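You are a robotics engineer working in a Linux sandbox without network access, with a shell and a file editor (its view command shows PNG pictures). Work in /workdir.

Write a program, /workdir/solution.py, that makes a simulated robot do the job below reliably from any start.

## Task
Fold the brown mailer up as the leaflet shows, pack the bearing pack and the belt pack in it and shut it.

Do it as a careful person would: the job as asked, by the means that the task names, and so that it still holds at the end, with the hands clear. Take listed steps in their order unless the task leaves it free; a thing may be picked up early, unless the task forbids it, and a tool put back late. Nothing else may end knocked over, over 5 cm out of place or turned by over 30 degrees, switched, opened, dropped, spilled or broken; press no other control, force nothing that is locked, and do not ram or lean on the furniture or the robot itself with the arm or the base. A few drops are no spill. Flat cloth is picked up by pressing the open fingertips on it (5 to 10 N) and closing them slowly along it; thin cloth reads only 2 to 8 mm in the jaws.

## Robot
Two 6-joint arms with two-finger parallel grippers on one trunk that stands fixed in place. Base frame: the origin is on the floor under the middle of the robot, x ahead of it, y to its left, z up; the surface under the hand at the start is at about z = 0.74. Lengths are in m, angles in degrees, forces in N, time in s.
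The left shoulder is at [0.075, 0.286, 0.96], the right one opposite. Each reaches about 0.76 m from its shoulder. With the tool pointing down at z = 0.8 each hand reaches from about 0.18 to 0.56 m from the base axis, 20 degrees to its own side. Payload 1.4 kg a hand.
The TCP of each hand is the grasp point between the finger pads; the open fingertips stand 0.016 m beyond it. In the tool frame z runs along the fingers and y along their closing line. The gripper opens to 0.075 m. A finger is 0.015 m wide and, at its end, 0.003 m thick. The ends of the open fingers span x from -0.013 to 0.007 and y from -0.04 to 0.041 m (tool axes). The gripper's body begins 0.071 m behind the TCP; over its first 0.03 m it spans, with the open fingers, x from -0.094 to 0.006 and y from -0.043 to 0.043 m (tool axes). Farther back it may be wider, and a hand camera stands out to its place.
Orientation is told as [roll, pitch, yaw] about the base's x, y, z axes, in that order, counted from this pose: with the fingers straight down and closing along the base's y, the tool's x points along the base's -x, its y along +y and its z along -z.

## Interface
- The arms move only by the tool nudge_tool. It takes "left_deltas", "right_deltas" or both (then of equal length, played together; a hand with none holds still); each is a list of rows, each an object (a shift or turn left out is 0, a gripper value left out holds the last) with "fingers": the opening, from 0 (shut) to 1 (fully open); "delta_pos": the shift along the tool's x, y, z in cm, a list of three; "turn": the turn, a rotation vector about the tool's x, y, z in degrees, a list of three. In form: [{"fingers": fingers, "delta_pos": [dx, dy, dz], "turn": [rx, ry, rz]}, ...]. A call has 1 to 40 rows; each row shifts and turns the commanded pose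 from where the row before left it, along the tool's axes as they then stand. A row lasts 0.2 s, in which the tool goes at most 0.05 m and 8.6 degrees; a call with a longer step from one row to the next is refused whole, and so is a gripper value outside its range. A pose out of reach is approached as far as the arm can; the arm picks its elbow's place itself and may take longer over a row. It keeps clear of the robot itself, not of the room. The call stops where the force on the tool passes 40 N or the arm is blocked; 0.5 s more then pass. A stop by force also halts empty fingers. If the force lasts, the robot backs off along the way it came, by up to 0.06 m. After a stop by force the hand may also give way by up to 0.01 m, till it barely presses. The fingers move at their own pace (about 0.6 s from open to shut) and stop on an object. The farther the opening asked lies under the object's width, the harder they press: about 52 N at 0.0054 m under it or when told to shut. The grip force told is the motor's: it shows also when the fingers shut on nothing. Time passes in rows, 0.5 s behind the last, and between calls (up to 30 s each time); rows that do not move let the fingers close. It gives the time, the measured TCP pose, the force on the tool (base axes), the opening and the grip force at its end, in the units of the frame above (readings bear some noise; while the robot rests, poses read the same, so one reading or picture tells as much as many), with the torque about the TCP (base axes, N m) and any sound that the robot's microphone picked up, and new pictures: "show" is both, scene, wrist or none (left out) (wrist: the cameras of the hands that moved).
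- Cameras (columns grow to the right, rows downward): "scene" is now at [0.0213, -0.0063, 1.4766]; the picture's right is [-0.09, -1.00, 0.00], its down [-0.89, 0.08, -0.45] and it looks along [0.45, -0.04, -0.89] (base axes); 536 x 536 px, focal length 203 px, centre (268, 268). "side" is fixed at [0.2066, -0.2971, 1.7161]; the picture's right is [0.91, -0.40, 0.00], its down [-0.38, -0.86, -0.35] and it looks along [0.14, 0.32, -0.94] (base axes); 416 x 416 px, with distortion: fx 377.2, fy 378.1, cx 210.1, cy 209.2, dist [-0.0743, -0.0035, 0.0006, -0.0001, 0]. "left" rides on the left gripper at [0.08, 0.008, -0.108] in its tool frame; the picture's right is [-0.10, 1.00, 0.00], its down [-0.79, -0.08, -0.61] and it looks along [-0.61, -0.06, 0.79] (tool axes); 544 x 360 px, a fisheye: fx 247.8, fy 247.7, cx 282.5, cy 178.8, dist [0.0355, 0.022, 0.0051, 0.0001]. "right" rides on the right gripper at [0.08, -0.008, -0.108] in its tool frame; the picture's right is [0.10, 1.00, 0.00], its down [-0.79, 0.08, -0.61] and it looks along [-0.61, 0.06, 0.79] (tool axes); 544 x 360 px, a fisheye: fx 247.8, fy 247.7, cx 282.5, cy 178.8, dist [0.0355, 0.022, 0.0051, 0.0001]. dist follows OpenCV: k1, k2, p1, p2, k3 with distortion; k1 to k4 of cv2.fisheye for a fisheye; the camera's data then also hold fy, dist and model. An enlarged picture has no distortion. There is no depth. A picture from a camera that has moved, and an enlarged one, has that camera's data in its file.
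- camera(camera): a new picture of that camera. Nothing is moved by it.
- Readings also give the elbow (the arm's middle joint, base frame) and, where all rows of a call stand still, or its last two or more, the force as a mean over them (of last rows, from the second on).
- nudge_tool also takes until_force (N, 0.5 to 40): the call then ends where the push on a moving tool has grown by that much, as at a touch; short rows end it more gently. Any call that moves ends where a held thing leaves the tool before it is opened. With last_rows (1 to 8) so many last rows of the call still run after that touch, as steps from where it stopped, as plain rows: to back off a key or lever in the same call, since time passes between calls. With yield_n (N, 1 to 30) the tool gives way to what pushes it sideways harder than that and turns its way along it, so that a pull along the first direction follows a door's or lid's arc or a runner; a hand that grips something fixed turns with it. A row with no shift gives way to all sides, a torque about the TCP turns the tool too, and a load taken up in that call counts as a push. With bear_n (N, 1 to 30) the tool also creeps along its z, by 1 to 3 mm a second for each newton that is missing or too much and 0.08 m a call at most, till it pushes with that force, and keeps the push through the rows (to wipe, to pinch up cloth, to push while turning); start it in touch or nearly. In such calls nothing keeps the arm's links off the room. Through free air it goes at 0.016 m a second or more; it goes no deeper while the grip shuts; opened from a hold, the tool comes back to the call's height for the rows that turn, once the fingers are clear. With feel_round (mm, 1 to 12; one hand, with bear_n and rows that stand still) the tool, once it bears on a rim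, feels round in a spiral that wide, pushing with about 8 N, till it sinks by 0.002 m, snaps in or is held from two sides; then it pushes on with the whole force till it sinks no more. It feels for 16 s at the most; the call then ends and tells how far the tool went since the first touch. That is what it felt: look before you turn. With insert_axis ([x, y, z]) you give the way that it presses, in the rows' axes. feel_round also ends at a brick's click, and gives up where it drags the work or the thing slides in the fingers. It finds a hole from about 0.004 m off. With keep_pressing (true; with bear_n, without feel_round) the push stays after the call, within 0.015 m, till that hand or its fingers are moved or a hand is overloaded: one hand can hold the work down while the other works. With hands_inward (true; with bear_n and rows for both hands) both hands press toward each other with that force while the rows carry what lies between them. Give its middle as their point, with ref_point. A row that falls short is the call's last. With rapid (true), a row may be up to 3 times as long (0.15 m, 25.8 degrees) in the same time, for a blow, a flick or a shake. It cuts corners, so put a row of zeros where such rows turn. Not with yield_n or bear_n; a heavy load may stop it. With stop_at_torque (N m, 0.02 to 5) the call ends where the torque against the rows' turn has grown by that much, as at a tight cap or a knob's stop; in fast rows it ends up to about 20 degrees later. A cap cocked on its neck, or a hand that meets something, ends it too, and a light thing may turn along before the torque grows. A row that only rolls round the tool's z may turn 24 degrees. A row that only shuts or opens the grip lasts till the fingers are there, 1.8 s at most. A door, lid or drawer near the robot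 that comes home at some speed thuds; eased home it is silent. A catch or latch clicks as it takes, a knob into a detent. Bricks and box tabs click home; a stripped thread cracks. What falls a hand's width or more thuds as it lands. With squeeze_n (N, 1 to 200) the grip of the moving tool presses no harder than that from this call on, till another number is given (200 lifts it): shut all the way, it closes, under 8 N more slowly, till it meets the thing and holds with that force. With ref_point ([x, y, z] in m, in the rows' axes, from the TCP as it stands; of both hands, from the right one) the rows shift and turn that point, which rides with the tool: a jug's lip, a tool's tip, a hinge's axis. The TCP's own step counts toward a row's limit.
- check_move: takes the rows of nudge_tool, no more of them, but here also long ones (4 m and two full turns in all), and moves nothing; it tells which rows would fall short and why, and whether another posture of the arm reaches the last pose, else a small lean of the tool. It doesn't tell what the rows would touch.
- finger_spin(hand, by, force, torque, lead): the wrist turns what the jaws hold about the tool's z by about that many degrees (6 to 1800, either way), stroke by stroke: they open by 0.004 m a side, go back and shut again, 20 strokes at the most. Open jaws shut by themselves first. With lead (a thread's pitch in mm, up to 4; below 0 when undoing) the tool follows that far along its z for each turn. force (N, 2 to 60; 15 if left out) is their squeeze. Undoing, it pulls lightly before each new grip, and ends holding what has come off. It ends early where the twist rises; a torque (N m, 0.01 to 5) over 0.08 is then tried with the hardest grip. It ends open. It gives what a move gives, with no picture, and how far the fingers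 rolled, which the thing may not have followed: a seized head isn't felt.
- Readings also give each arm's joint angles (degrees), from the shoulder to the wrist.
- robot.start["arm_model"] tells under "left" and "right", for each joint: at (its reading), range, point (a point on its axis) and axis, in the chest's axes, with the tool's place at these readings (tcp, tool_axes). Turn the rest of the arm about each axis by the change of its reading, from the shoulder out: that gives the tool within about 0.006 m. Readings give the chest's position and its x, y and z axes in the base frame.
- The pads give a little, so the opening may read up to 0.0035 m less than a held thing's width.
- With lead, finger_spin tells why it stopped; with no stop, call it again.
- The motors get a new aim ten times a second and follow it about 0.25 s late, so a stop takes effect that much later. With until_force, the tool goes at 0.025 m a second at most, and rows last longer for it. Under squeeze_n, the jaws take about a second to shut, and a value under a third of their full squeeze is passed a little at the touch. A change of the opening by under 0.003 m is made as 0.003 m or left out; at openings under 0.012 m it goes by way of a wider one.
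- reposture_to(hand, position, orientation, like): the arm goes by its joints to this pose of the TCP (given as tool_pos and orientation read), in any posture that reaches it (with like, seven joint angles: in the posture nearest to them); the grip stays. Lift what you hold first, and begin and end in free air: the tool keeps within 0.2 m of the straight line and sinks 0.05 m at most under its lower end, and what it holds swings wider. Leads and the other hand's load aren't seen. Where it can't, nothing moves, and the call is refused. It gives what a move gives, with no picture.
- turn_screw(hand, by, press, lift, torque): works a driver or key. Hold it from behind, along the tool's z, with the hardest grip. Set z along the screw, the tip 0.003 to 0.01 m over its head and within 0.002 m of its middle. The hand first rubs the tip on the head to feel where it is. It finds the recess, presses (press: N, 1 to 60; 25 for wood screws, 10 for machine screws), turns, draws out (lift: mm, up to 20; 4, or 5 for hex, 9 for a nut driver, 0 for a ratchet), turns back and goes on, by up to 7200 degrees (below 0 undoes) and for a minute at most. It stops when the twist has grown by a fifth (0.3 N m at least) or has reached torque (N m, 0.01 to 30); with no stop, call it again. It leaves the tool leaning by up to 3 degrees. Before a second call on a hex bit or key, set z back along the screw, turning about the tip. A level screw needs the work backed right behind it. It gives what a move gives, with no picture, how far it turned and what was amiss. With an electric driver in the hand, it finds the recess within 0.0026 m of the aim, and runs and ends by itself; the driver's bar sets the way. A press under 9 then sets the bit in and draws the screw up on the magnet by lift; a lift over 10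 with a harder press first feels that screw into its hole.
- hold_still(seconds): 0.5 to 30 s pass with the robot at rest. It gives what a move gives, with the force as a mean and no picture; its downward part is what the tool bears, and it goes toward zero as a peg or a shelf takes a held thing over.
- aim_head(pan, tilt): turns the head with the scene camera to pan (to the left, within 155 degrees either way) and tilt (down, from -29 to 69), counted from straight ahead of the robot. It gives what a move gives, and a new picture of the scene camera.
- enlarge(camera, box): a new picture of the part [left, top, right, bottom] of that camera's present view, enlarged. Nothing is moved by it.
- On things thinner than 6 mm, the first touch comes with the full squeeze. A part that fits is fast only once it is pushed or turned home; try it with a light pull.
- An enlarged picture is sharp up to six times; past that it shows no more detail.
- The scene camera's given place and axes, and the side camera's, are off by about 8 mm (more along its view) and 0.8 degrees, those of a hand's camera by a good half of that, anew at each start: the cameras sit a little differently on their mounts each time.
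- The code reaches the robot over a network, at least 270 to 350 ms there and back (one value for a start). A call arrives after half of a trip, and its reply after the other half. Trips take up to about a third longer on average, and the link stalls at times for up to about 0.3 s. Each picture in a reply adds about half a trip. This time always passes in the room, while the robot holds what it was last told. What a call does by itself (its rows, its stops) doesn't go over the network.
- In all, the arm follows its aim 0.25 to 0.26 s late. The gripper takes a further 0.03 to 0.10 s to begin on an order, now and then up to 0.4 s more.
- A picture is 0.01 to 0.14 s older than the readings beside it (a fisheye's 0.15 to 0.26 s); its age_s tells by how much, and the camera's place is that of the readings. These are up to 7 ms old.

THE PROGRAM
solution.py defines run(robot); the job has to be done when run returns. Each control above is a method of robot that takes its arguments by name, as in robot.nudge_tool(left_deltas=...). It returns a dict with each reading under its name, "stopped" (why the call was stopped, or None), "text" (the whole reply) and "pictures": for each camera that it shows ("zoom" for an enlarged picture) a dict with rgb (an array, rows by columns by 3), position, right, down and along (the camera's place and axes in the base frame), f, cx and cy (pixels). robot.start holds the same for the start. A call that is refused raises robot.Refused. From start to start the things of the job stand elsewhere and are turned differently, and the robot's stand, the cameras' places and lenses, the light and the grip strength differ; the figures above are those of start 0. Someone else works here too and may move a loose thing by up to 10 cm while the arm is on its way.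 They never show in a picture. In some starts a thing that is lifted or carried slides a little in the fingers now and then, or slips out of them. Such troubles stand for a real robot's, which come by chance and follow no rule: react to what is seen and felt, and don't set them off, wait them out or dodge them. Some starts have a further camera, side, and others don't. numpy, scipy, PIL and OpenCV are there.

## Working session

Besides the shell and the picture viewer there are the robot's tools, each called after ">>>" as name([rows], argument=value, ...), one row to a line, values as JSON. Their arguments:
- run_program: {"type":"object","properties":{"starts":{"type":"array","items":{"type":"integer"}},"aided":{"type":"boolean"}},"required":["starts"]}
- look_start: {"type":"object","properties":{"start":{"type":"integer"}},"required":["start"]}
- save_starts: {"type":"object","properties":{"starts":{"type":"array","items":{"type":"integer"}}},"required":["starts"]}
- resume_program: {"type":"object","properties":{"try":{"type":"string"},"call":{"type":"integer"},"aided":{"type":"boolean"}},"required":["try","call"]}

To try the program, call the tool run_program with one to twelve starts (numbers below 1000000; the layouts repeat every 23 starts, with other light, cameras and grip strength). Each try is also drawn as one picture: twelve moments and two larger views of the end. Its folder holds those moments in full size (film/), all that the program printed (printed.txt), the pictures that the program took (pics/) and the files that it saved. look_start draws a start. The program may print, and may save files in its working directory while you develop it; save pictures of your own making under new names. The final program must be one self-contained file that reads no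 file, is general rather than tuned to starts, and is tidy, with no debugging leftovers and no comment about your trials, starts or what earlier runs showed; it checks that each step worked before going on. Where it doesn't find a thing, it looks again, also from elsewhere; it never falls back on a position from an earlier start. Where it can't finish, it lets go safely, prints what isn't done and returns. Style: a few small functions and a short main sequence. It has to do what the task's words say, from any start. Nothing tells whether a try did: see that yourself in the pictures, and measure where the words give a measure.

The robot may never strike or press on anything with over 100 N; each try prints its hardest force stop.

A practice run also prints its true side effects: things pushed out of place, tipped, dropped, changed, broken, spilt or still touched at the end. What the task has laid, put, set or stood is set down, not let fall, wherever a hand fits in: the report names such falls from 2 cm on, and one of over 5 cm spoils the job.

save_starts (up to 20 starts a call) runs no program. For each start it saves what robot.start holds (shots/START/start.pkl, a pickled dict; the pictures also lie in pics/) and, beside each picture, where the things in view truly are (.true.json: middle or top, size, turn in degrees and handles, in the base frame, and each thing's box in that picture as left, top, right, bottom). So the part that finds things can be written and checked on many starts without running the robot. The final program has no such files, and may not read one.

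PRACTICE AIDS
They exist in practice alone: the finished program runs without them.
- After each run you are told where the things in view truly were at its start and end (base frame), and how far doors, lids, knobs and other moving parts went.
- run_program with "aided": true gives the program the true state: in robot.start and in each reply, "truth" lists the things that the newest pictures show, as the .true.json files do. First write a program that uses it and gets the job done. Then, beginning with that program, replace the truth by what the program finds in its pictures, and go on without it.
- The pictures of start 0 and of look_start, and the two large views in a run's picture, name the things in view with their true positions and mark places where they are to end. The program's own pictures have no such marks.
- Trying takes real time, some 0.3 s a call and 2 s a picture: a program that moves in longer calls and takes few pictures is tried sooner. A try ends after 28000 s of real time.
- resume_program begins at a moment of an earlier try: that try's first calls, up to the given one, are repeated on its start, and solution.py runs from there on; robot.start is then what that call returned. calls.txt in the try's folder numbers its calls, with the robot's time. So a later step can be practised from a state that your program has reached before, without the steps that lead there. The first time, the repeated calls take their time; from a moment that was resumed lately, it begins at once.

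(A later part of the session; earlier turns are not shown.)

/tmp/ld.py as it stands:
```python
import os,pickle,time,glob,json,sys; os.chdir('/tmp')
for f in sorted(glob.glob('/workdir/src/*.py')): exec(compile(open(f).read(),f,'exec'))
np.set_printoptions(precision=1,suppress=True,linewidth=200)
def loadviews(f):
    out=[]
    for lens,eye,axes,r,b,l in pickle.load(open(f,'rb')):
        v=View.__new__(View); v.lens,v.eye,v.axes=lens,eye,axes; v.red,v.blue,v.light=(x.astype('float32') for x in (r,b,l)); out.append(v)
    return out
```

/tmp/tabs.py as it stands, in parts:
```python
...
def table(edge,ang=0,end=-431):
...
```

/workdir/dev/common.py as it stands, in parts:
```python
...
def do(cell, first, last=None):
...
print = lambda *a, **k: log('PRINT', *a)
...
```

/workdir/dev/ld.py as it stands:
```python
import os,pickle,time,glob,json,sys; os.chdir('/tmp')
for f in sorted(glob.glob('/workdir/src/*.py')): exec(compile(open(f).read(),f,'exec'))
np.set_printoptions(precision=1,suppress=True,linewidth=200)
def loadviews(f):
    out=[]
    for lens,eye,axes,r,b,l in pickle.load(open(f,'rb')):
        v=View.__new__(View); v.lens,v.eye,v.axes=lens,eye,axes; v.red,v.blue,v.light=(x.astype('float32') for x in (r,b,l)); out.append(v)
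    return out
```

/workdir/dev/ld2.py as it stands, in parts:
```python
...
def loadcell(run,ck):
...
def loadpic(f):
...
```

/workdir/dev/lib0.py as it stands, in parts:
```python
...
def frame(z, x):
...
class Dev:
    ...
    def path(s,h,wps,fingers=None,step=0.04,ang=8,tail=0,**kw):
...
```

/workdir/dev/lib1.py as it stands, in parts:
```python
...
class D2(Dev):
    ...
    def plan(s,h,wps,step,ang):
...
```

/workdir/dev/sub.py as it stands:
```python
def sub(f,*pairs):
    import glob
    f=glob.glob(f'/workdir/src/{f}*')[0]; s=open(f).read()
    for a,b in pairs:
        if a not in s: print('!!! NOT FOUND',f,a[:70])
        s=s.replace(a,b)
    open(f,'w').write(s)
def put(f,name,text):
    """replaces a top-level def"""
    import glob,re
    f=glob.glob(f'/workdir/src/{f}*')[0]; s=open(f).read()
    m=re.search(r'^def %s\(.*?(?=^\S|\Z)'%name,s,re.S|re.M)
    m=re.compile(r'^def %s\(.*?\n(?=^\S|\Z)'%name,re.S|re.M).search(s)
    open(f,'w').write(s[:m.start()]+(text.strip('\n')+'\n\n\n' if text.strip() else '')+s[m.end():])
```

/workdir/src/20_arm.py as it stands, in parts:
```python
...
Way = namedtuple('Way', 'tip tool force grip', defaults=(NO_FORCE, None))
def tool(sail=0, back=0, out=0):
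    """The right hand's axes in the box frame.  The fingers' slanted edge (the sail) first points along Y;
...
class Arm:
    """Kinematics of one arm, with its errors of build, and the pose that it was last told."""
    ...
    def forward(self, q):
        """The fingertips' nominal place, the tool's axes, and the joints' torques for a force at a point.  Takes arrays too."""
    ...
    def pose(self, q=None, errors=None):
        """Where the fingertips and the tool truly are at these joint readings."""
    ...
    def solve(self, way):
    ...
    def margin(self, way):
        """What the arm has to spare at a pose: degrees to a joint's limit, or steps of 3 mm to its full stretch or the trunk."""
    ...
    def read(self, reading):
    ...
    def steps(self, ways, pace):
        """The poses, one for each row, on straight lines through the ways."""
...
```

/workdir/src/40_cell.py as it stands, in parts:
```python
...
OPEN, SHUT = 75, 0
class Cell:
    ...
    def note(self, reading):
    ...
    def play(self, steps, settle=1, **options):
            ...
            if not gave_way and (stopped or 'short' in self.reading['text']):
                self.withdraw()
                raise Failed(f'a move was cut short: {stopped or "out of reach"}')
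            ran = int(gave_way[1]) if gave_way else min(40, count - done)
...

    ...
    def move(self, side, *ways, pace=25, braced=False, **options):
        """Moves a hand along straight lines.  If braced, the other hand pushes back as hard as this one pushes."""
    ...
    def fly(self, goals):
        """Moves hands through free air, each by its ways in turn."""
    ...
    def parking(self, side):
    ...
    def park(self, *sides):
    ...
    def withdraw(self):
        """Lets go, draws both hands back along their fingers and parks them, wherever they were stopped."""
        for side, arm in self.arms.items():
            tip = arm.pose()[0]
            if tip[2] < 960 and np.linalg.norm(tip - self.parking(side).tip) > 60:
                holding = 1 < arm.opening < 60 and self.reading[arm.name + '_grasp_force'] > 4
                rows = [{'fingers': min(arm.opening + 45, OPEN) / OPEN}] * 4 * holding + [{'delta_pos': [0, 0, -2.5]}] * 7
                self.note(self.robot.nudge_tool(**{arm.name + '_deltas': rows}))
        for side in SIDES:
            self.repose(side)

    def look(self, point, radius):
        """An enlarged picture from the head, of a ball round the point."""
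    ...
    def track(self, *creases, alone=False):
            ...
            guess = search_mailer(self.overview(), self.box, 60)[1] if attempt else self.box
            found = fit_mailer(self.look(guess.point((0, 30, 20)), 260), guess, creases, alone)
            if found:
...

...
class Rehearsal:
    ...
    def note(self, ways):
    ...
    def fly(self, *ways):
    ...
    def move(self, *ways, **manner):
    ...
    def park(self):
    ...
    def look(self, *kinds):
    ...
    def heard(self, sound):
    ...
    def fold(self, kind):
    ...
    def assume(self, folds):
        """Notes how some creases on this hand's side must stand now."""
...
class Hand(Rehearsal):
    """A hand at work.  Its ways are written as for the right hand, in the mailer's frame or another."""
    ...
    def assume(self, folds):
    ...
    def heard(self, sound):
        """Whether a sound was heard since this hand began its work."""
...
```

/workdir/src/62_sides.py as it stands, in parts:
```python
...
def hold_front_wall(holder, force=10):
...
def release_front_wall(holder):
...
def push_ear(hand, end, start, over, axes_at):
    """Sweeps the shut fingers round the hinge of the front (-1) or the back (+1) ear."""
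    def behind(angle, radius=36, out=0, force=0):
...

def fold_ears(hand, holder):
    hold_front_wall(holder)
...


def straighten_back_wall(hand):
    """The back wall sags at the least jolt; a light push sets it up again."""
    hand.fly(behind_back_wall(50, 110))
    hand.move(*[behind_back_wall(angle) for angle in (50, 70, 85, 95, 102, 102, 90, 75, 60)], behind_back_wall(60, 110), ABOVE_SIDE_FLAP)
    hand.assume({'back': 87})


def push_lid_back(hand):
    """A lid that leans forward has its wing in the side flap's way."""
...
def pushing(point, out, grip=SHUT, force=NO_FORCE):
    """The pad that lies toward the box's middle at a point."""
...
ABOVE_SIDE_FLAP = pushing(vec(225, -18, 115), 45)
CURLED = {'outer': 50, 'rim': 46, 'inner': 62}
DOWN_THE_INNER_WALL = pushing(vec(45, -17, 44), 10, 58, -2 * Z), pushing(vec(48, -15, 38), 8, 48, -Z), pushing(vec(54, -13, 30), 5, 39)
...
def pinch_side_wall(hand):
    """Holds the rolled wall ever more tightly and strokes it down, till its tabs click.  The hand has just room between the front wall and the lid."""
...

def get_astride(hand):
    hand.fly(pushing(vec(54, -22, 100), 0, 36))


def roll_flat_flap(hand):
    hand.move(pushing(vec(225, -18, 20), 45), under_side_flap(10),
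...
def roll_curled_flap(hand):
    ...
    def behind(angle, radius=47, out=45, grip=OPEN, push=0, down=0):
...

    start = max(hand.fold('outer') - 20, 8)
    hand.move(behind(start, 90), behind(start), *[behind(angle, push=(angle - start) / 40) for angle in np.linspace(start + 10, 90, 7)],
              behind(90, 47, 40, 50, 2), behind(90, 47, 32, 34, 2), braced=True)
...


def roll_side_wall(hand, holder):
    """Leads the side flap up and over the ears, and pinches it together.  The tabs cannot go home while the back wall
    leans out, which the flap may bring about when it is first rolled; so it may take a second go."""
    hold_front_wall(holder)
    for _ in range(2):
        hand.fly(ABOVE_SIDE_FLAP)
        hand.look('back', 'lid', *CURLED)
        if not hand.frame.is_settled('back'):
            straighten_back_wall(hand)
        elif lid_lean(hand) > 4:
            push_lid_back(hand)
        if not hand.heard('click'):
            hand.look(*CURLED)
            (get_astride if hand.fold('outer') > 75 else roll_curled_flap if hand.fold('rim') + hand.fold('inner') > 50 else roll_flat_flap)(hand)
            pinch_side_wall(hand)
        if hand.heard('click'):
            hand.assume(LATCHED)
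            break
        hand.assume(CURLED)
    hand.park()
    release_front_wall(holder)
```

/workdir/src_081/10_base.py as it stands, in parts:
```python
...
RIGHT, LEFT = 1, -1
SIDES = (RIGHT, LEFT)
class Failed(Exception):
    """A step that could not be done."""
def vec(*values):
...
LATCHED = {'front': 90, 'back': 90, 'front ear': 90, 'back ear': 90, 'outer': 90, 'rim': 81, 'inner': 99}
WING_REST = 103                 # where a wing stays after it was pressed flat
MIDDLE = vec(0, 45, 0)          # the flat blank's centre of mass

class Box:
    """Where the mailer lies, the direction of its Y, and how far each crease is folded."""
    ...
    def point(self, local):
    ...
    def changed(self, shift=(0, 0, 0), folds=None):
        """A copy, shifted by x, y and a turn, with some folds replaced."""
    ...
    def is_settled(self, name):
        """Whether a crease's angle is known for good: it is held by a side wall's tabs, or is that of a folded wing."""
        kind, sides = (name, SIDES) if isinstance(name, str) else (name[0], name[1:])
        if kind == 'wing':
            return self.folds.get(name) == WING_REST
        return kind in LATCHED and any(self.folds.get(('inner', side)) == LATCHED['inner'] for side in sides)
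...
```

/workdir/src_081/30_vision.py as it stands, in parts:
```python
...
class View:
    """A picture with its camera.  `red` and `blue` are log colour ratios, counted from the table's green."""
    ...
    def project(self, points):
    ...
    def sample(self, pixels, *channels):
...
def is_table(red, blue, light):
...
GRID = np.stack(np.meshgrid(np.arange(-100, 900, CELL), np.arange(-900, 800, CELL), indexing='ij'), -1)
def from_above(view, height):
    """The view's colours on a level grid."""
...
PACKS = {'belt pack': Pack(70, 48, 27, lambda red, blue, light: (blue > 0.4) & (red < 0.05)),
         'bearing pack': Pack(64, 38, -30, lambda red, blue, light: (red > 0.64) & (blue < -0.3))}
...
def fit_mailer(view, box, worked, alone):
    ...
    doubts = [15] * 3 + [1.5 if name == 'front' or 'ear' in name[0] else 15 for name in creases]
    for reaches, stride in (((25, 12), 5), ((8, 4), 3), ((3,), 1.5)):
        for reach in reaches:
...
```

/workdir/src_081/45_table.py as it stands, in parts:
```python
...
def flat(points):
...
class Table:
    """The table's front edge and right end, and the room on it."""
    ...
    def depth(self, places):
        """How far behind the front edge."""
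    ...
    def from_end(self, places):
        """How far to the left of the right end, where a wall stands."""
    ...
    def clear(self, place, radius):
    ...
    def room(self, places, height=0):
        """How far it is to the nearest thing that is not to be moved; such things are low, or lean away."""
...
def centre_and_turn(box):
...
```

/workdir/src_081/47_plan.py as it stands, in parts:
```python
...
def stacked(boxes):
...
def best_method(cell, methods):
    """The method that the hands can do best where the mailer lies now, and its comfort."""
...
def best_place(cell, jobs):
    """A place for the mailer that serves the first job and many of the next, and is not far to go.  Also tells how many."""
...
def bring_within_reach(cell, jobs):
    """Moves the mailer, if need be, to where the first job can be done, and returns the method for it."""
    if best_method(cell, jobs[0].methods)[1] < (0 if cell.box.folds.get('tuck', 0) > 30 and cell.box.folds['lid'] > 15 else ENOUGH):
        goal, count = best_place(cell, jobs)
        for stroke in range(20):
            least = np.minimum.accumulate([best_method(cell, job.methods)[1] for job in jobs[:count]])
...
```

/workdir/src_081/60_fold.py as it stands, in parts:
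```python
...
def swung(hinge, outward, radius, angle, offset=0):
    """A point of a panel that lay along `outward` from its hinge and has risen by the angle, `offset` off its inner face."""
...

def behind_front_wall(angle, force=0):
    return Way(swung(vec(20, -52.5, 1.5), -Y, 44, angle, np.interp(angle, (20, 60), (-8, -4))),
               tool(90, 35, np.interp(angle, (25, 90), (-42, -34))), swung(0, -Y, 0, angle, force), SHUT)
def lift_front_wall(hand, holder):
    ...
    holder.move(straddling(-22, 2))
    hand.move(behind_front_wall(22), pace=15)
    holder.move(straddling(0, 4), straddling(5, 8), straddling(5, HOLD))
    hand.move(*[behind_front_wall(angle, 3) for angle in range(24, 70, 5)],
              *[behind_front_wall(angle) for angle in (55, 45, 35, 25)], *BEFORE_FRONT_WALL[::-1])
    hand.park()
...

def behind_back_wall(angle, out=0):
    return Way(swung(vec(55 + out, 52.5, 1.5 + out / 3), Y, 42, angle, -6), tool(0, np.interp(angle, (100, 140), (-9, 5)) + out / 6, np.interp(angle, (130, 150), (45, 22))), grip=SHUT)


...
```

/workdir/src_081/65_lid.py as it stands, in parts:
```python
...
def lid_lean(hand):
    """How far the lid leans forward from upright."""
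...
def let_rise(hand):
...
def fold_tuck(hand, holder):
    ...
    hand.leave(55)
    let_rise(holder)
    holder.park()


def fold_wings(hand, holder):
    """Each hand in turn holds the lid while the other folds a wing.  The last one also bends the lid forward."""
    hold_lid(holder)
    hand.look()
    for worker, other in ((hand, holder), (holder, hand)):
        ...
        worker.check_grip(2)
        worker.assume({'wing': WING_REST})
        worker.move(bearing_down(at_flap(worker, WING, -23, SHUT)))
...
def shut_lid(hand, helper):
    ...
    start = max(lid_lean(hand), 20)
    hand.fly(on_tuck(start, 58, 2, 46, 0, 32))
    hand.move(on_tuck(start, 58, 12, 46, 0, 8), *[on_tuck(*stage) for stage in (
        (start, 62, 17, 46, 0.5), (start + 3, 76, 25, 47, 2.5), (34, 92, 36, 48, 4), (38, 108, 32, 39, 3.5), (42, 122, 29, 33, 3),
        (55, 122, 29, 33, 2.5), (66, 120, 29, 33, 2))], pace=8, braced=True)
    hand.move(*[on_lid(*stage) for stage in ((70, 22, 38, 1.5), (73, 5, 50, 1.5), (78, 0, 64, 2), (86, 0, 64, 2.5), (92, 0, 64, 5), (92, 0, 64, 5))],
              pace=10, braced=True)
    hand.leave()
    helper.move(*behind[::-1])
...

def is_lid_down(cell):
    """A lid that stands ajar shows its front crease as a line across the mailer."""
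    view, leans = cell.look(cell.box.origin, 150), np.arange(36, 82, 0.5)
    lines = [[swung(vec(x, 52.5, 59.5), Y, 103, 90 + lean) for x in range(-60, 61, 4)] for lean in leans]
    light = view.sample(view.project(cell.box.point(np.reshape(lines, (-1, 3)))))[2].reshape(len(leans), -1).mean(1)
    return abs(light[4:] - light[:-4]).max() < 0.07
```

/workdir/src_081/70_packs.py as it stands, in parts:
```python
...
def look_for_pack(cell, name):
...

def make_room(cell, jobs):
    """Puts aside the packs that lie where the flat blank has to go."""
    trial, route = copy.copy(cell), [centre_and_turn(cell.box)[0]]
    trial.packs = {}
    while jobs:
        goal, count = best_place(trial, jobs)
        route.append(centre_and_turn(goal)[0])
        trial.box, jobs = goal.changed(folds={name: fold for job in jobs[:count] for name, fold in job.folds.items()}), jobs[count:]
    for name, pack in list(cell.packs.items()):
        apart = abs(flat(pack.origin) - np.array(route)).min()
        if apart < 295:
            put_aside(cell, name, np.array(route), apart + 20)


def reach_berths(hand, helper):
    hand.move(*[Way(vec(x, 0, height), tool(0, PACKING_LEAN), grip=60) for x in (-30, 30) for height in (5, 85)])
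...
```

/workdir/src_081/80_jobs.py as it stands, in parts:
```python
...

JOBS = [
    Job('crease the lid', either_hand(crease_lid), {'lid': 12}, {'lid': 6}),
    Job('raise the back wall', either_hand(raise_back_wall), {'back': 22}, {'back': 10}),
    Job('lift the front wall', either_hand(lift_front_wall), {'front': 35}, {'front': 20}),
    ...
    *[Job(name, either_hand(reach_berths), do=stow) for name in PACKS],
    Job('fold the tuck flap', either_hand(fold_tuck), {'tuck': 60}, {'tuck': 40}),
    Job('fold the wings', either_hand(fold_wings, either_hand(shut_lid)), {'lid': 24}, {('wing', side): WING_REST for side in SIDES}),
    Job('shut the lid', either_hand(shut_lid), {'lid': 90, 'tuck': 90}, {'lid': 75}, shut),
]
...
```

```bash
cd /workdir
cat > /tmp/e.py <<'EOF'
exec(open('/workdir/dev/sub.py').read())
sub('10',("WING_REST = 103                 # where a wing stays after it was pressed flat","RESTING = {'wing': 103, 'tuck': 55}     # where the lid's flaps stay once they are folded"),
 ("MIDDLE = vec(0, 45, 0)          # the flat","MIDDLE = vec(0, 45, 0)                  # the flat"),
 ("or is that of a folded wing.","or is that of a folded flap of the lid."),
 ("""        if kind == 'wing':
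            return self.folds.get(name) == WING_REST""","""        if kind in RESTING:
            return self.folds.get(name) == RESTING[kind]"""))
sub('30',("""    for reaches, stride in (((25, 12), 5)""","""    for side in (side for side in SIDES if ('inner', side) in creases and ('inner', side) in worked):
        box = max((box.changed(folds={('outer', side): outer, ('rim', side): 0.42 * curl, ('inner', side): 0.58 * curl})
                   for outer in range(20, 91, 10) for curl in (0, 60, 90, 120, 179)), key=merit)
    for reaches, stride in (((25, 12), 5)"""))
sub('40',("""                self.withdraw()
                raise Failed(f'a move""","""                raise Failed(f'a move"""),
 ("guess, creases, alone)","guess, creases, alone and not attempt)"),
 ('''        """Lets go, draws both hands back along their fingers and parks them, wherever they were stopped."""
        for side, arm in self.arms.items():
            tip = arm.pose()[0]
            if tip[2] < 960 and np.linalg.norm(tip - self.parking(side).tip) > 60:
                holding = 1 < arm.opening < 60 and self.reading[arm.name + '_grasp_force'] > 4
                rows = [{'fingers': min(arm.opening + 45, OPEN) / OPEN}] * 4 * holding + [{'delta_pos': [0, 0, -2.5]}] * 7
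                self.note(self.robot.nudge_tool(**{arm.name + '_deltas': rows}))
''','''        """Sets down a pack that is held, lets go, draws both hands back along their fingers and parks them, wherever they were stopped."""
        for side, arm in self.arms.items():
            tip, axes = arm.pose()
            if self.box and arm.opening > 30 and self.reading[arm.name + '_grasp_force'] > 8:
                rows = [{'delta_pos': list(-Z @ axes)}] * int(np.clip((tip[2] - self.box.origin[2]) / 10, 1, 40))
                self.note(self.robot.nudge_tool(**{arm.name + '_deltas': rows}, until_force=15))
            if np.linalg.norm(tip - self.parking(side).tip) > 60:
                rows = [{'fingers': min(arm.opening + 40, OPEN) / OPEN if arm.opening > 1 else 0}] * 4 + [{'delta_pos': [0, 0, -2.5]}] * 6
                self.note(self.robot.nudge_tool(**{arm.name + '_deltas': rows}))
'''))
sub('47',("for stroke in range(20):","for stroke in range(16):"),
 ("cell.box.folds.get('tuck', 0) > 30 and cell.box.folds['lid'] > 15","cell.box.is_settled('tuck') and cell.box.folds['lid'] > 15"))
sub('60',("""def behind_front_wall(angle, force=0):
    return Way(swung(vec(20, -52.5, 1.5), -Y, 44,""","""def behind_front_wall(angle, force=0, radius=44):
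    return Way(swung(vec(20, -52.5, 1.5), -Y, radius,"""),
 ("hand.move(behind_front_wall(22), pace=15)","hand.move(behind_front_wall(22, 0, 39), behind_front_wall(26, 2, 39), pace=15)"),
 ("""    hand.move(*[behind_front_wall(angle, 3) for angle in range(24, 70, 5)],
              *[behind_front_wall(angle) for angle in (55, 45, 35, 25)]""","""    hand.move(*[behind_front_wall(angle, 3.8, 39) for angle in range(28, 79, 5)],
              *[behind_front_wall(angle) for angle in (65, 55, 45, 35, 25)]"""),
 ("""def behind_back_wall(angle, out=0):
    return Way(swung(vec(55 + out, 52.5, 1.5 + out / 3), Y, 42, angle, -6), tool(0, np.interp(angle, (100, 140), (-9, 5)) + out / 6, np.interp(angle, (130, 150), (45, 22))), grip=SHUT)
""","""def behind_back_wall(angle, out=0, force=0):
    return Way(swung(vec(55 + out, 52.5, 1.5 + out / 3), Y, 42, angle, -6),
               tool(0, np.interp(angle, (100, 140), (-9, 5)) + out / 6, np.interp(angle, (130, 150), (45, 22))), swung(0, Y, 0, angle, force), SHUT)


def push_back_wall(hand, over, force=0):
    hand.fly(behind_back_wall(50, 110))
    hand.move(*[behind_back_wall(angle, 0, np.interp(angle, (90, over), (0, force))) for angle in (50, 70, 85, 95, over, over, 100, 90, 75, 60)],
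              behind_back_wall(60, 110))
"""))
put('62','fold_ears','''def bend_lid_back(hand):
    """The lid has to stand upright, clear of the side flaps.  The back wall is pushed over till the holder's hand bends the lid back."""
    for over in (112, 118):
        if hand.fold('lid') > 4 and max(hand.frame.folds.get(('back ear', side), 0) for side in SIDES) < 45:
            push_back_wall(hand, over, 6)
            hand.look('back', 'lid')


def fold_ears(hand, holder):
    hold_front_wall(holder, 13)
    hand.look('back', 'lid')
    bend_lid_back(hand)
    push_ear(hand, 1, -72, 100, lambda angle: tool(0, np.interp(angle, (-20, 80), (0, 32)), 45))
    push_ear(hand, 1, 15, 155, lambda angle: tool(90, np.interp(angle, (60, 130), (36, 27)), -32))
    push_ear(hand, -1, -65, 155, lambda angle: tool(90, 35, np.interp(angle, (100, 140), (-15, -3))))
    hand.park()
    release_front_wall(holder)
''')
put('62','straighten_back_wall','''def straighten_back_wall(hand):
    """The back wall sags at the least jolt; a light push sets it up again."""
    push_back_wall(hand, 102)
    hand.move(ABOVE_SIDE_FLAP)
    hand.assume({'back': 87})
''')
put('62','roll_side_wall','''def roll_side_wall(hand, holder):
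    """Leads the side flap up and over the ears, and pinches it together.  The tabs cannot go home while the back wall
    leans out, which the flap may bring about when it is first rolled; so it may take a second go."""
    hold_front_wall(holder)
    hand.fly(ABOVE_SIDE_FLAP)
    hand.look('back', 'lid', *CURLED)
    for _ in range(2):
        if not hand.frame.is_settled('back'):
            straighten_back_wall(hand)
        elif lid_lean(hand) > 4:
            push_lid_back(hand)
        if not hand.heard('click'):
            (roll_curled_flap if hand.fold('rim') + hand.fold('inner') > 50 else roll_flat_flap)(hand)
            pinch_side_wall(hand)
        if hand.heard('click'):
            hand.assume(LATCHED)
            break
        hand.fly(ABOVE_SIDE_FLAP)
        hand.look('back', 'lid', *CURLED)
    hand.park()
    release_front_wall(holder)
''')
sub('62',('''def get_astride(hand):
    hand.fly(pushing(vec(54, -22, 100), 0, 36))


''',''),
 ("""    start = max(hand.fold('outer') - 20, 8)
    hand.move(behind(start, 90), behind(start), *[behind(angle, push=(angle - start) / 40) for angle in np.linspace(start + 10, 90, 7)],""",
  """    hand.move(behind(30, 90), *[behind(angle, push=(angle - 30) / 40) for angle in range(30, 91, 10)],"""),
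 ("CURLED = {'outer': 50, 'rim': 46, 'inner': 62}","SIDE_FLAP = 'outer', 'rim', 'inner'"))
s=open('/workdir/src/62_sides.py').read().replace('*CURLED','*SIDE_FLAP'); open('/workdir/src/62_sides.py','w').write(s)
sub('65',("worker.assume({'wing': WING_REST})","worker.assume({'wing': RESTING['wing']})"),
 ("""    let_rise(holder)
    holder.park()


def fold_wings""","""    let_rise(holder)
    holder.park()
    hand.look('lid', 'tuck')
    if hand.fold('tuck') > 18:
        hand.assume({'tuck': RESTING['tuck']})


def fold_wings"""),
 ("""    hand.fly(on_tuck(start, 58, 2, 46, 0, 32))
    hand.move(on_tuck(start, 58, 12, 46, 0, 8), *[on_tuck(*stage) for stage in (
        (start, 62, 17, 46, 0.5), (start + 3, 76, 25, 47, 2.5), (34, 92, 36, 48, 4), (38, 108, 32, 39, 3.5), (42, 122, 29, 33, 3),
        (55, 122, 29, 33, 2.5), (66, 120, 29, 33, 2))], pace=8, braced=True)
    hand.move(*[on_lid(*stage) for stage in ((70, 22, 38, 1.5), (73, 5, 50, 1.5), (78, 0, 64, 2), (86, 0, 64, 2.5), (92, 0, 64, 5), (92, 0, 64, 5))],
              pace=10, braced=True)
""","""    if start < 62:
        hand.fly(on_tuck(start, 58, 2, 46, 0, 32))
        hand.move(on_tuck(start, 58, 12, 46, 0, 8), *[on_tuck(*stage) for stage in (
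            (start, 62, 17, 46, 0.5), (start + 3, 76, 25, 47, 2.5), (34, 92, 36, 48, 4), (38, 108, 32, 39, 3.5), (42, 122, 29, 33, 3),
            (55, 122, 29, 33, 2.5), (66, 120, 29, 33, 2))], on_lid(70, 22, 38, 1.5), on_lid(73, 5, 50, 1.5), pace=8, braced=True)
    else:
        hand.fly(on_lid(45, 0, 64, 0))
    hand.move(*[on_lid(lean, 0, 64, force) for lean, force in ((78, 2), (86, 2.5), (92, 5), (92, 5))], pace=10, braced=True)
    hand.assume({'tuck': 90})
"""))
put('65','is_lid_down','''def is_lid_down(cell):
    """A shut lid is plain from above.  One that stands ajar shows its front crease, or the inside, across the mailer."""
    view = cell.look(cell.box.origin, 150)
    light = view.sample(view.project(cell.box.point([[(x, y, 61) for x in range(-60, 61, 4)] for y in range(-43, 43)])))[2].mean(1)
    return abs(light[4:] - light[:-4]).max() < 0.07
''')
sub('80',("{'tuck': 60}, {'tuck': 40}","{'tuck': 50}, {'tuck': RESTING['tuck']}"),("{('wing', side): WING_REST for side in SIDES}","{('wing', side): RESTING['wing'] for side in SIDES}"),
 ("{'lid': 90, 'tuck': 90}, {'lid': 75}","{'lid': 90}, {'lid': 62}"))
EOF
python3 /tmp/e.py; grep -n "WING_REST\|CURLED" -r src dev/*.py; cat dev/mk.py | cut -c1-200; cat /tmp/tabs.py | cut -c1-200
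```

```text
"""python3 dev/mk.py experiment.py [RUN checkpoint] -> solution.py (dev build)"""
import sys,glob,base64,zlib,pickle
src=''.join(open(f).read() for f in sorted(glob.glob('/workdir/src/*.py')))
state='None'
if len(sys.argv)>2:
    run=glob.glob(f'/workdir/runs/{sys.argv[2]}*')[-1]; raw=open(f'{run}/ck_{sys.argv[3]}.pkl','rb').read()
    state=repr(base64.b64encode(zlib.compress(raw)).decode()); print('resume',run.split('/')[-1],'call',pickle.loads(raw)['n'])
out=src+open('/workdir/dev/hook.py').read()+f'\nSTATE = {state}\n'+open('/workdir/dev/common.py').read()+open(sys.argv[1]).read()
compile(out,'solution.py','exec'); open('/workdir/solution.py','w').write(out)
if len(sys.argv)>2:
    import os,types,traceback; os.chdir('/tmp'); g={}; exec(compile(out,'solution.py','exec'),g)
    import numpy as np,itertools; BP=np.array(list(itertools.product((-90,6),(-57,57),(-86,-112)))+list(itertools.product((72,104),(-22,22),(-110,-145)))); lowest=[99]
    worst=[99,None]; said=[]
    def play(self,steps,**kw):
        for s,st in steps.items():
            a=self.arms[s]
            for w in st:
                m=a.margin(w)
                low=(w.tip+BP@w.tool.T)[:,2].min()-740
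                if low<lowest[0]: lowest[:]=round(low),a.name,self.box.local(w.tip).round()
                if m<worst[0]: worst[:]=m,(a.name,self.box.local(w.tip).round())
            a.aim=st[-1]; a.joints=a.solve(a.aim)
            g_=[w.grip for w in st if w.grip is not None]
            if g_: a.opening=g_[-1]
    def check(self,side,ways):
        for w in ways:
            m=self.arms[side].margin(w)
            if m<2 and not said.append(1) and len(said)<5: print('UNREACHABLE',self.arms[side].name,self.box.local(w.tip).round(),self.arms[side].solve(w).round(), 'line',[f.lineno for f in traceback.
    C=g['Cell']; C.play=play; C.check_reach=check; C.look=C.overview=C.track=C.look_from_hand=lambda *a,**k:None; g['drag_toward']=lambda c,goal:setattr(c,'box',Box_(goal.origin,goal.heading,c.box.fol
    try: g['run'](types.SimpleNamespace(start={},Refused=Exception))
    except Exception: print('DRY:',traceback.format_exc()[-500:])
    print('dry run: worst margin %.0f'%worst[0],worst[1],'lowest body',lowest)
exec(open('/tmp/ld.py').read())
import types
def table(edge,ang=0,end=-431):
    T=Table.__new__(Table); T.inward=np.exp(1j*np.radians(ang)); T.edge=edge; T.end=end
    T.free=T.depth(flat(GRID))<400; T.clear(0,0); return T
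def mkcell(T):
    c=types.SimpleNamespace(arms={s:Arm(s) for s in SIDES},table=T,packs={},box=Box((400,0,740),0))
    for a in c.arms.values(): a.opening=75
    return c
xs,ys,hs=np.arange(200,620,10),np.arange(-460,200,20),np.arange(-180,180,10)
P=np.array([(x,y,h) for x in xs for y in ys for h in hs],float)
ORG=np.c_[P[:,:2],np.full(len(P),740.)]; AX=np.array([spin((h-90)*Z) for h in hs])[np.tile(np.arange(len(hs)),len(xs)*len(ys))]
def feas(c,jobs,folds={},extra=None,support=40):
    b=Box((0,0,740),0,folds); turn=flat(AX[:,:,0]); cen=flat(ORG)+turn*flat(MIDDLE)
    room=np.min([c.table.room(cen+turn*p) for p in footprint(b)],0)
    ok=(room>10)&(c.table.depth(cen)>support)
    if extra is not None: ok&=extra(c)
    out=np.full(len(P),-99.)
    out[ok]=np.min([np.max([comfort(c,ORG[ok],AX[ok],rehearse(j,s)) for s in ss],0) for j,ss in jobs],0)
    return out
def show(name,out):
    s=''
    for h in hs:
        m=np.where(P[:,2]==h,out,-99); i=m.argmax()
        if m[i]>=4: s+=f' {h}:{m[i]:.0f}({P[i,0]:.0f},{P[i,1]:.0f})'
    print(name,s if s else f'none, best {out.max():.0f} at {P[out.argmax()]}')
TABS={'183':table(183),'233':table(233),'283':table(283),'333':table(333),'sk310':table(310,-49,-430),'sk400':table(400,-49,-430)}
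```

```bash
cd /workdir && python3 - <<'EOF'
exec(open('/workdir/dev/sub.py').read())
sub('47',("cell.box.is_settled('tuck') and cell.box.folds['lid'] > 15","cell.box.is_settled(('wing', RIGHT)) and cell.box.folds['lid'] > 15"))
EOF
ls runs/*/ck_cal.pkl | tr '\n' ' '; python3 - <<'EOF'
import json,glob
for s in range(23):
    T={}
    for f in glob.glob(f'/workdir/shots/{s}/pics/*.true.json'):
        t=json.load(open(f)); T.update({e['name']:e for e in (t['things'] if isinstance(t,dict) else t)})
    print(s,' | '.join(f"{k.replace('brown ','')[:12]} {[round(1000*v) for v in (e.get('centre') or e.get('top'))[:2]]} {e.get('yaw',0):.0f}" for k,e in sorted(T.items()) if not k.startswith('brown mailer ')))
EOF
```

```text
runs/017_start13/ck_cal.pkl runs/017_start21/ck_cal.pkl runs/017_start7/ck_cal.pkl runs/027_start21/ck_cal.pkl runs/032_start0/ck_cal.pkl runs/081_start1/ck_cal.pkl runs/081_start4/ck_cal.pkl runs/081_start6/ck_cal.pkl 0 bearing pack [341, 198] -30 | belt pack [318, -303] -83 | mailer [391, -78] -73
1 bearing pack [377, 228] -160 | belt pack [491, -343] 32 | mailer [360, -66] -120
2 bearing pack [330, 266] -138 | belt pack [476, -312] 55 | mailer [408, -84] 6
3 bearing pack [467, 288] -95 | belt pack [370, -303] -171 | mailer [398, -80] -125
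4 bearing pack [457, 254] 90 | belt pack [400, -311] -91 | mailer [427, -28] -148 | scrap tray [513, 368] -90 | silicone soc [273, 498] -90
5 bearing pack [260, 203] 159 | belt pack [399, -426] 91 | mailer [385, -31] -153
6 bearing pack [413, 298] -4 | belt pack [500, -410] 45 | mailer [454, -144] -96 | scrap tray [613, 318] -90 | silicone soc [373, 448] -90
7 bearing pack [360, 166] -154 | belt pack [377, -353] 61 | mailer [447, -163] 14
8 bearing pack [406, 165] -35 | belt pack [375, -390] 88 | mailer [375, -84] -139
9 bearing pack [398, 228] 30 | belt pack [336, -340] -109 | mailer [417, -83] -117
10 bearing pack [404, 257] 52 | belt pack [467, -286] -92 | mailer [444, -62] 40
11 bearing pack [403, -116] 61 | belt pack [130, -560] 106 | mailer [289, -323] -138 | leaflet [576, -570] -139
12 bearing pack [553, 173] 16 | belt pack [419, -425] 131 | mailer [360, -110] -104 | scrap tray [563, 318] -90 | silicone soc [323, 448] -90
13 bearing pack [556, -75] -106 | belt pack [140, -555] -167 | mailer [376, -375] -149
14 bearing pack [497, -88] 67 | belt pack [211, -596] 73 | mailer [400, -290] 178 | silicone soc [651, 124] -135
15 bearing pack [519, 192] -160 | belt pack [437, -353] -17 | mailer [461, -93] -68 | scrap tray [663, 318] -90 | silicone soc [423, 448] -90
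16 bearing pack [586, 131] 158 | belt pack [429, -389] 138 | mailer [468, -29] -171 | scrap tray [613, 318] -90 | silicone soc [373, 448] -90
17 bearing pack [494, 239] -109 | belt pack [464, -289] -62 | mailer [395, -19] -61 | scrap tray [613, 368] -90 | silicone soc [373, 498] -90
18 bearing pack [406, 293] -88 | belt pack [432, -354] -7 | mailer [366, -65] -76
19 bearing pack [487, 47] -10 | belt pack [515, -404] 40 | mailer [439, -164] 132 | silicone soc [373, 448] -90
20 bearing pack [382, 278] 38 | belt pack [385, -311] -22 | mailer [434, 18] 148 | scrap tray [513, 368] -90 | silicone soc [273, 498] -90
21 bearing pack [484, 314] -34 | belt pack [551, -329] 99 | mailer [459, 15] -99
22 bearing pack [601, -64] -46 | belt pack [171, -508] 102 | mailer [454, -398] 84 | leaflet [588, -674] -139
```

```bash
cd /workdir && cat > dev/plan.py <<'EOF'
"""python3 dev/plan.py starts... : runs the planner with ideal execution on the saved starts"""
exec(open('/workdir/dev/ld2.py').read())
import types,traceback
REF=loadcell('081_start6','cal'); RT=REF.table
def truth(s):
    T={}
    for f in glob.glob(f'/workdir/shots/{s}/pics/*.true.json'):
        t=json.load(open(f)); T.update({e['name']:e for e in (t['things'] if isinstance(t,dict) else t)})
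    return T
def frame(e,off=90): return Box((*1000*vec(*e['centre'][:2]),740),e['yaw']+off)
def world(s):
    T=truth(s); box=frame(T['brown mailer']); own=glob.glob(f'/workdir/runs/{{08[1-9],09,1}}*_start{s}/ck_cal.pkl')
    own=[f for f in sorted(glob.glob(f'/workdir/runs/*_start{s}/ck_cal.pkl')) if f.split('/')[3]>='081']
    if own: tab=loadcell(own[-1].split('/')[3],'cal').table
    else:
        vs=[View(loadpic(f)) for f in glob.glob(f'/workdir/shots/{s}/pics/*.png') if 'side' not in f and os.path.exists(f[:-4]+'.true.json')]
        tab=Table(vs,box); a=np.degrees(np.angle(tab.inward)); tab.inward=np.exp(1j*np.radians(0 if abs(a)<20 else a))
        if abs(a)<20: tab.edge=183+50*round((tab.edge-183)/50); tab.end=-429 if tab.end>-455 else -479
        P=flat(GRID); Q=(RT.edge+tab.depth(P)+1j*(RT.end+tab.from_end(P)))*RT.inward
        tab.free=(RT.room(Q)>0)|(tab.depth(P)<8); tab.clear(0,0)
    return box,{n:frame(T[n]) for n in PACKS},tab
class Sim(Cell):
    def __init__(s,start):
        s.arms={k:Arm(k) for k in SIDES}; s.box,s.packs,s.table=world(start); s.sounds=[]; s.out=[]; s.worst=99
        for k,a in s.arms.items(): a.opening=0; a.aim=s.parking(k); a.joints=a.solve(a.aim)
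        for p in s.packs.values(): s.table.clear(flat(p.origin),70)
    def play(s,steps,**k):
        for side,st in steps.items():
            a=s.arms[side]
            for w in st:
                s.worst=min(s.worst,a.margin(w))
                if w.grip is not None: a.opening=w.grip
            a.aim=st[-1]; a.joints=a.solve(a.aim)
    def track(s,*a,**k):
        if 'lid' in a and 'back' in a and s.box.folds.get('back',0)>60 and s.box.folds['lid']>4: s.box.folds['lid']-=6
    def look_from_hand(s,side): pass
    def withdraw(s): s.park(*SIDES)
Arm.learn_lag=lambda *a:None; Hand.check_grip=lambda *a:None; check_hold=lambda *a:None; find_packs=lambda *a:True; look_for_pack=lambda *a:None; is_lid_down=lambda c:True
Hand.heard=lambda h,s:len(h.ways)>45
is_packed=lambda c,n: n in c.packs and np.linalg.norm(c.packs[n].origin-c.box.origin)<60
_d,_c,_b,_p=drag_toward,carry_toward,bring_within_reach,pick_up
def drag_toward(c,g): c.out.append('d'); _d(c,g)
def carry_toward(c,g): c.out.append('c'); _c(c,g)
def pick_up(c,n,side,lean,*a): c.out.append(f' P({n[:4]},{"RL"[side<0]},{lean})'); _p(c,n,side,lean,*a)
def bring_within_reach(c,jobs):
    m=_b(c,jobs); c.out.append(f' {len(JOBS)-len(jobs)}{"RL"[m.side<0]}:{best_method(c,jobs[0].methods)[1]:.0f}'); return m
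def sim(start):
    c=Sim(start); t=time.time(); T=c.table
    head=f'{start} e{T.edge:.0f} a{np.degrees(np.angle(T.inward)):.0f} end{T.end:.0f}:'
    try:
        for i,job in enumerate(JOBS):
            c.worst=99; job.do(c,JOBS[i:])
            if c.worst<0: c.out.append(f'[!{c.worst:.0f}]')
            if 'tuck' in job.folds: c.box.folds['tuck']=55
            if job.name.startswith('fold the back'): c.box.folds['lid']=10
    except Failed as e: c.out.append(f' FAILED {job.name}: {e}')
    except Exception: c.out.append(traceback.format_exc()[-600:])
    print(head,''.join(c.out),f'({time.time()-t:.0f}s)',flush=True); return c
if __name__=='__main__':
    for s in sys.argv[1:]: sim(int(s))
EOF
python3 - <<'EOF'
exec(open('/workdir/dev/sub.py').read())
put('70','make_room','''def make_room(cell, jobs):
    """Puts aside the packs that lie where the flat blank has to go."""
    trial, route, jobs = copy.copy(cell), [centre_and_turn(cell.box)[0]], jobs[1:]
    trial.packs = {}
    while jobs:
        goal, count = best_place(trial, jobs)
        route.append(centre_and_turn(goal)[0])
        trial.box, jobs = goal.changed(folds={name: fold for job in jobs[:count] for name, fold in job.folds.items()}), jobs[count:]
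    for name, pack in list(cell.packs.items()):
        apart = abs(flat(pack.origin) - np.array(route)).min()
        if apart < 295:
            look_for_pack(cell, name)
            put_aside(cell, name, np.array(route), apart + 20)
    return True
''')
sub('80',("JOBS = [\n","JOBS = [\n    Job('make room', [], do=make_room),\n"),("        make_room(cell, jobs)\n",""))
EOF
(python3 dev/plan.py 0 1 2 3 4 5 6 7 8 9 > /tmp/p1.txt 2>&1 &  python3 dev/plan.py 10 12 15 16 17 18 19 20 21 > /tmp/p2.txt 2>&1; wait); cat /tmp/p1.txt /tmp/p2.txt
```

```text
0 e233 a0 end-429:  P(belt,R,33) P(bear,L,0)d 1L:7 2L:9 3R:13 4R:11c 5L:14 6R:10 7L:13 8R:12 9R:9 10L:15 11L:9 12R:20 P(belt,R,33) 13L:20 P(bear,L,33) 14R:4 15R:7 16L:20 (6s)
1 e232 a0 end-477:  P(belt,R,33) P(bear,L,0)d 1R:8 2R:7 3L:11 4L:10c 5L:10 6R:9 7L:9 8R:12 9R:9 10L:18 11L:9 12R:20 P(belt,R,33) 13L:20 P(bear,L,33) 14R:4 15R:5 16L:18 (6s)
2 e183 a0 end-479:  P(belt,R,18) P(bear,L,0)d FAILED crease the lid: the right hand cannot reach its work (2s)
3 e-952 a-106 end-230:  FAILED make room: there is no place on the table where both hands reach the mailer (0s)
4 e167 a2 end-451:  P(belt,R,33) P(bear,L,0)d 1R:13d 2R:15 3L:15 4L:14c 5L:14 6R:10 7L:8 8R:12 9R:8 10L:11 11L:5 12R:17 P(belt,R,33) 13L:17 P(bear,L,33) 14R:4c 15R:15 16L:20 (7s)
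5 e83 a0 end-479:  P(belt,R,33) P(bear,L,0)d FAILED crease the lid: the right hand cannot reach its work (3s)
6 e274 a-0 end-479:  P(bear,L,0)dd 1R:8 2R:7 3L:12 4L:11c 5R:13 6R:12 7L:11 8R:12 9R:9 10L:16 11L:10 12L:20 P(belt,L,33) FAILED belt pack: the left hand cannot reach its work (5s)
7 e-800 a-90 end-97:  FAILED make room: there is no place on the table where both hands reach the mailer (0s)
8 e183 a0 end-479:  P(belt,R,33) P(bear,L,0)d 1R:9 2R:7 3L:13 4L:12c 5R:13 6R:12 7L:12 8R:12 9R:9 10L:15 11L:9 12R:20 P(belt,R,33) 13L:20 P(bear,L,33)c 14L:13 15L:16 16R:16 (6s)
9 e-800 a-90 end-91:  FAILED make room: there is no place on the table where both hands reach the mailer (0s)
10 e-800 a-90 end-97:  FAILED make room: there is no place on the table where both hands reach the mailer (0s)
12 e233 a0 end-479:  P(bear,L,18)dd 1R:9 2R:8 3L:13 4L:11c 5L:13 6R:12 7L:12 8R:12 9R:9 10L:15 11L:9 12R:20 P(belt,R,33) 13L:20 P(bear,L,33)c 14R:13 15R:16 16L:17 (6s)
15 e-740 a-90 end-97:  FAILED make room: there is no place on the table where both hands reach the mailer (0s)
16 e237 a27 end-152:  FAILED make room: there is no place on the table where both hands reach the mailer (1s)
17 e-879 a-159 end-621:  FAILED make room: there is no place on the table where both hands reach the mailer (0s)
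18 e83 a0 end-479:  P(belt,R,33) P(bear,L,0)d 1L:13 2L:10dd 3L:11 4L:10c 5L:6c 6R:9 7L:8c 8R:9 9R:11 10L:9c 11L:11 12R:20 P(belt,R,33) 13L:20 P(bear,L,33)c 14R:9 15L:12 16R:12 (8s)
19 e-821 a-92 end-100:  FAILED make room: there is no place on the table where both hands reach the mailer (0s)
20 e-911 a-145 end-616:  FAILED make room: there is no place on the table where both hands reach the mailer (0s)
21 e333 a0 end-479:  P(bear,L,0)ddddd 1L:5 2L:9 3R:9 4R:8c 5L:13 6R:12 7L:12 8R:12 9R:9 10L:15 11L:9 12R:20 P(belt,R,33) 13L:20 P(bear,L,33)c 14R:13 15R:16 16L:17 (7s)
```

```bash
cd /workdir && python3 - <<'EOF'
s=open('dev/plan.py').read()
old=s[s.index("        tab=Table(vs,box)"):s.index("        P=flat(GRID); Q=")]
new='''        green=cv2.morphologyEx(np.any([is_table(*from_above(v,740)) for v in vs if v.lens['model']!='fisheye'],0).astype('uint8'),cv2.MORPH_OPEN,np.ones((9,9)))>0
        tab=Table.__new__(Table); tab.inward=np.exp(1j*np.radians(-45 if s in(11,13,14,22) else 0)); G=flat(GRID[green])/tab.inward; near=abs(flat(GRID[green])-flat(box.origin))<450
        tab.edge=np.percentile(G.real[near],0.2); tab.end=np.percentile(G.imag[near],0.1)
        if s not in (11,13,14,22):
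            tab.edge={4:183,20:183,0:233,1:233,7:233,12:233,6:283,16:283,17:283,19:283,15:333,21:333}.get(s,183+50*round((tab.edge-183)/50)); tab.end=-429 if s in(0,4,17,20) else -479
        else: tab.edge,tab.end=SKEW[s]
'''
s=s.replace(old,new).replace("def world(s):","SKEW={11:(310,-430),13:(380,-430),14:(380,-430),22:(400,-430)}\ndef world(s):")
s=s.replace("c.out.append(f' FAILED {job.name}: {e}')","c.out.append(f' FAILED {job.name}: {e} '+'>'.join(f.name for f in traceback.extract_tb(e.__traceback__)[2:]))")
open('dev/plan.py','w').write(s)
EOF
(python3 dev/plan.py 2 3 5 7 8 9 10 > /tmp/p1.txt 2>&1 &  python3 dev/plan.py 15 16 17 18 19 20 > /tmp/p2.txt 2>&1; wait); cat /tmp/p1.txt /tmp/p2.txt
```

```text
2 e233 a0 end-479:  P(belt,R,0) P(bear,L,0)dd 1L:13 2L:10 3R:12dd 4L:14 5R:13 6R:12c 7L:9 8R:12 9R:9 10L:18 11L:9 12R:20 P(belt,R,33) 13L:20 P(bear,L,33) 14R:4 15R:5 16L:17 (6s)
3 e-67 a0 end-479:  FAILED make room: there is no place on the table where both hands reach the mailer best_place (0s)
5 e-67 a0 end-479:  FAILED make room: there is no place on the table where both hands reach the mailer best_place (0s)
7 e233 a0 end-479:  P(belt,R,18) P(bear,L,0)dd 1L:16 2L:9 3R:10dd 4L:13 5R:14 6R:13c 7L:9 8R:12 9R:9 10L:18 11L:9 12R:20 P(belt,R,33) 13L:20 P(bear,L,33) 14R:4 15R:5 16L:17 (6s)
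8 e183 a0 end-479:  P(belt,R,33) P(bear,L,0)d 1R:9 2R:7 3L:13 4L:12c 5R:13 6R:12 7L:12 8R:12 9R:9 10L:15 11L:9 12R:20 P(belt,R,33) 13L:20 P(bear,L,33)c 14L:13 15L:16 16R:16 (7s)
9 e-17 a0 end-479:  FAILED make room: there is no place on the table where both hands reach the mailer best_place (0s)
10 e-17 a0 end-479:  FAILED make room: there is no place on the table where both hands reach the mailer best_place (0s)
15 e333 a0 end-479:  P(belt,R,18) P(bear,L,18)ddddd 1R:7 2R:9 3L:9 4L:8c 5L:13 6R:12 7L:12 8R:12 9R:9 10L:15 11L:9 12R:20 P(belt,R,33) 13L:20 P(bear,L,33)c 14R:13 15R:16 16L:17 (7s)
16 e283 a0 end-479:  P(bear,L,33)dd 1R:12 2R:9 3L:10 4L:5c 5L:13 6R:12 7L:12 8R:12 9R:9 10L:15 11L:9 12R:20 P(belt,R,33) 13L:20 P(bear,L,33)c 14R:13 15R:16 16L:17 (7s)
17 e283 a0 end-429:  P(belt,R,18) P(bear,L,0)d 1L:11 2L:9 3R:13dd 4L:13 5R:16 6R:14c 7L:13 8R:12 9R:9 10L:15 11L:9 12R:20 P(belt,R,33) 13L:20 P(bear,L,33) 14R:4 15R:7 16L:20 (6s)
18 e233 a0 end-479:  P(bear,L,0)d 1L:11 2L:8 3R:10 4R:9c 5L:13 6R:12 7L:12 8R:12 9R:9 10L:15 11L:9 12R:20 P(belt,R,33) 13L:20 P(bear,L,33)c 14R:13 15R:16 16L:17 (6s)
19 e283 a0 end-479:  P(bear,L,18)ddd 1R:10 2R:9 3L:10 4L:8c 5L:13 6R:12 7L:12 8R:12 9R:9 10L:15 11L:9 12L:20 P(belt,L,33) FAILED belt pack: the left hand cannot reach its work pick_up>pick_up>fly>fly>check_reach (5s)
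20 e183 a0 end-429:  P(belt,R,33) P(bear,L,0)d FAILED crease the lid: the left hand cannot reach its work bring_within_reach>bring_within_reach>drag_toward>drag_toward>drag>move>check_reach (3s)
```

```bash
cd /workdir && cat > /tmp/q.py <<'EOF'
__name__='x'; exec(open('/workdir/dev/plan.py').read())
for s in (6,19,5,12,16,8):
  c=Sim(s) if s!=5 else None
  if not c: continue
  p=c.packs['belt pack']; print(s,p.origin,p.heading)
  for lean in (-20,-10,0,18,33):
    print('  ',lean,grasp_comfort(c,RIGHT,lean,stacked([p.changed((0,0,t)) for t in (-20,0,20,160,180,200)])))
# how often is a pack at any yaw graspable, by place
c=Sim(6)
for leans,turns in (((0,18,33,40),(0,)),((-20,-10,0,18,33,40),(0,)),((-20,-10,0,18,33,40),(-15,0,15))):
  print(leans,turns)
  for y in (-430,-410,-390,-350):
    row=[]
    for x in (330,400,470,520,570):
      B=[Box((x,y,740),h) for h in range(0,180,10)]
      row.append(np.mean(np.max([grasp_comfort(c,RIGHT,l,stacked([b.changed((0,0,t+e)) for b in B])) for l in leans for t in turns for e in (0,180)],0)>2))
    print('   ',y,np.round(row,2))
EOF
python3 /tmp/q.py
```

```text
6 [ 500. -410.  740.] 135.0
   -20 [-14.8 -22.2 -29.2 -13.5 -10.3   8.8]
   -10 [-16.6 -15.9 -20.3  -1.2   6.    0.9]
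   0 [-19.2 -12.6 -11.    0.7   0.3  -6.2]
   18 [-25.5  -5.8  -1.6  -3.   -7.9 -16.7]
   33 [-32.  -14.2   6.3  -6.5 -12.4 -22.5]
19 [ 515. -404.  740.] 130.0
   -20 [-22.5 -18.9 -26.6 -14.  -11.2   2.5]
   -10 [-23.8 -14.3 -18.3  -7.4   0.    3. ]
   0 [-25.9 -11.4 -10.8   1.    3.6  -3.9]
   18 [-31.3 -11.9  -2.   -2.   -3.9 -13.9]
   33 [-36.9 -22.4  -0.1  -4.2 -10.  -19.3]
12 [ 419. -425.  740.] 221.0
   -20 [-39.2 -33.1 -23.5   0.6 -23.9 -49.3]
   -10 [-28.4 -24.1 -19.   -5.7 -25.9 -50. ]
   0 [-17.4 -18.7 -16.8 -13.1 -28.5 -50.9]
   18 [ -6.6 -11.  -11.9 -23.9 -34.4 -53. ]
   33 [  2.5  -3.6  -7.1 -29.8 -40.  -54.9]
16 [ 429. -389.  740.] 228.0
   -20 [-24.9 -17.4  -6.8  -1.  -25.6 -51.1]
   -10 [-14.9  -9.6  -4.9  -4.3 -27.5 -51.7]
   0 [ -5.5  -6.5  -3.1  -8.2 -30.  -52.5]
   18 [  3.5   0.3   0.7 -16.6 -35.7 -54.3]
   33 [ 12.1   6.8   4.3 -24.8 -41.1 -55.9]
8 [ 375. -390.  740.] 178.0
   -20 [-25.1 -28.9 -27.9  14.2  12.9  10.8]
   -10 [-15.4 -17.9 -17.1   6.1   4.3   5.5]
   0 [-5.6 -6.7 -5.9 -1.2 -3.6 -2. ]
   18 [  4.8  12.    6.  -12.  -15.2 -13. ]
   33 [  8.5  20.   15.3 -17.8 -21.5 -19.1]
(0, 18, 33, 40) (0,)
    -430 [0.4 0.3 0.3 0.3 0.2]
    -410 [0.6 0.6 0.5 0.5 0.3]
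    -390 [1.  1.  1.  1.  0.7]
    -350 [1. 1. 1. 1. 1.]
(-20, -10, 0, 18, 33, 40) (0,)
    -430 [0.5 0.5 0.5 0.3 0.2]
    -410 [0.7 0.7 0.7 0.6 0.3]
    -390 [1.  1.  1.  1.  0.7]
    -350 [1. 1. 1. 1. 1.]
(-20, -10, 0, 18, 33, 40) (-15, 0, 15)
    -430 [0.6 0.6 0.6 0.5 0.3]
    -410 [0.9 0.9 0.9 0.8 0.6]
    -390 [1.  1.  1.  1.  0.9]
    -350 [1. 1. 1. 1. 1.]
```

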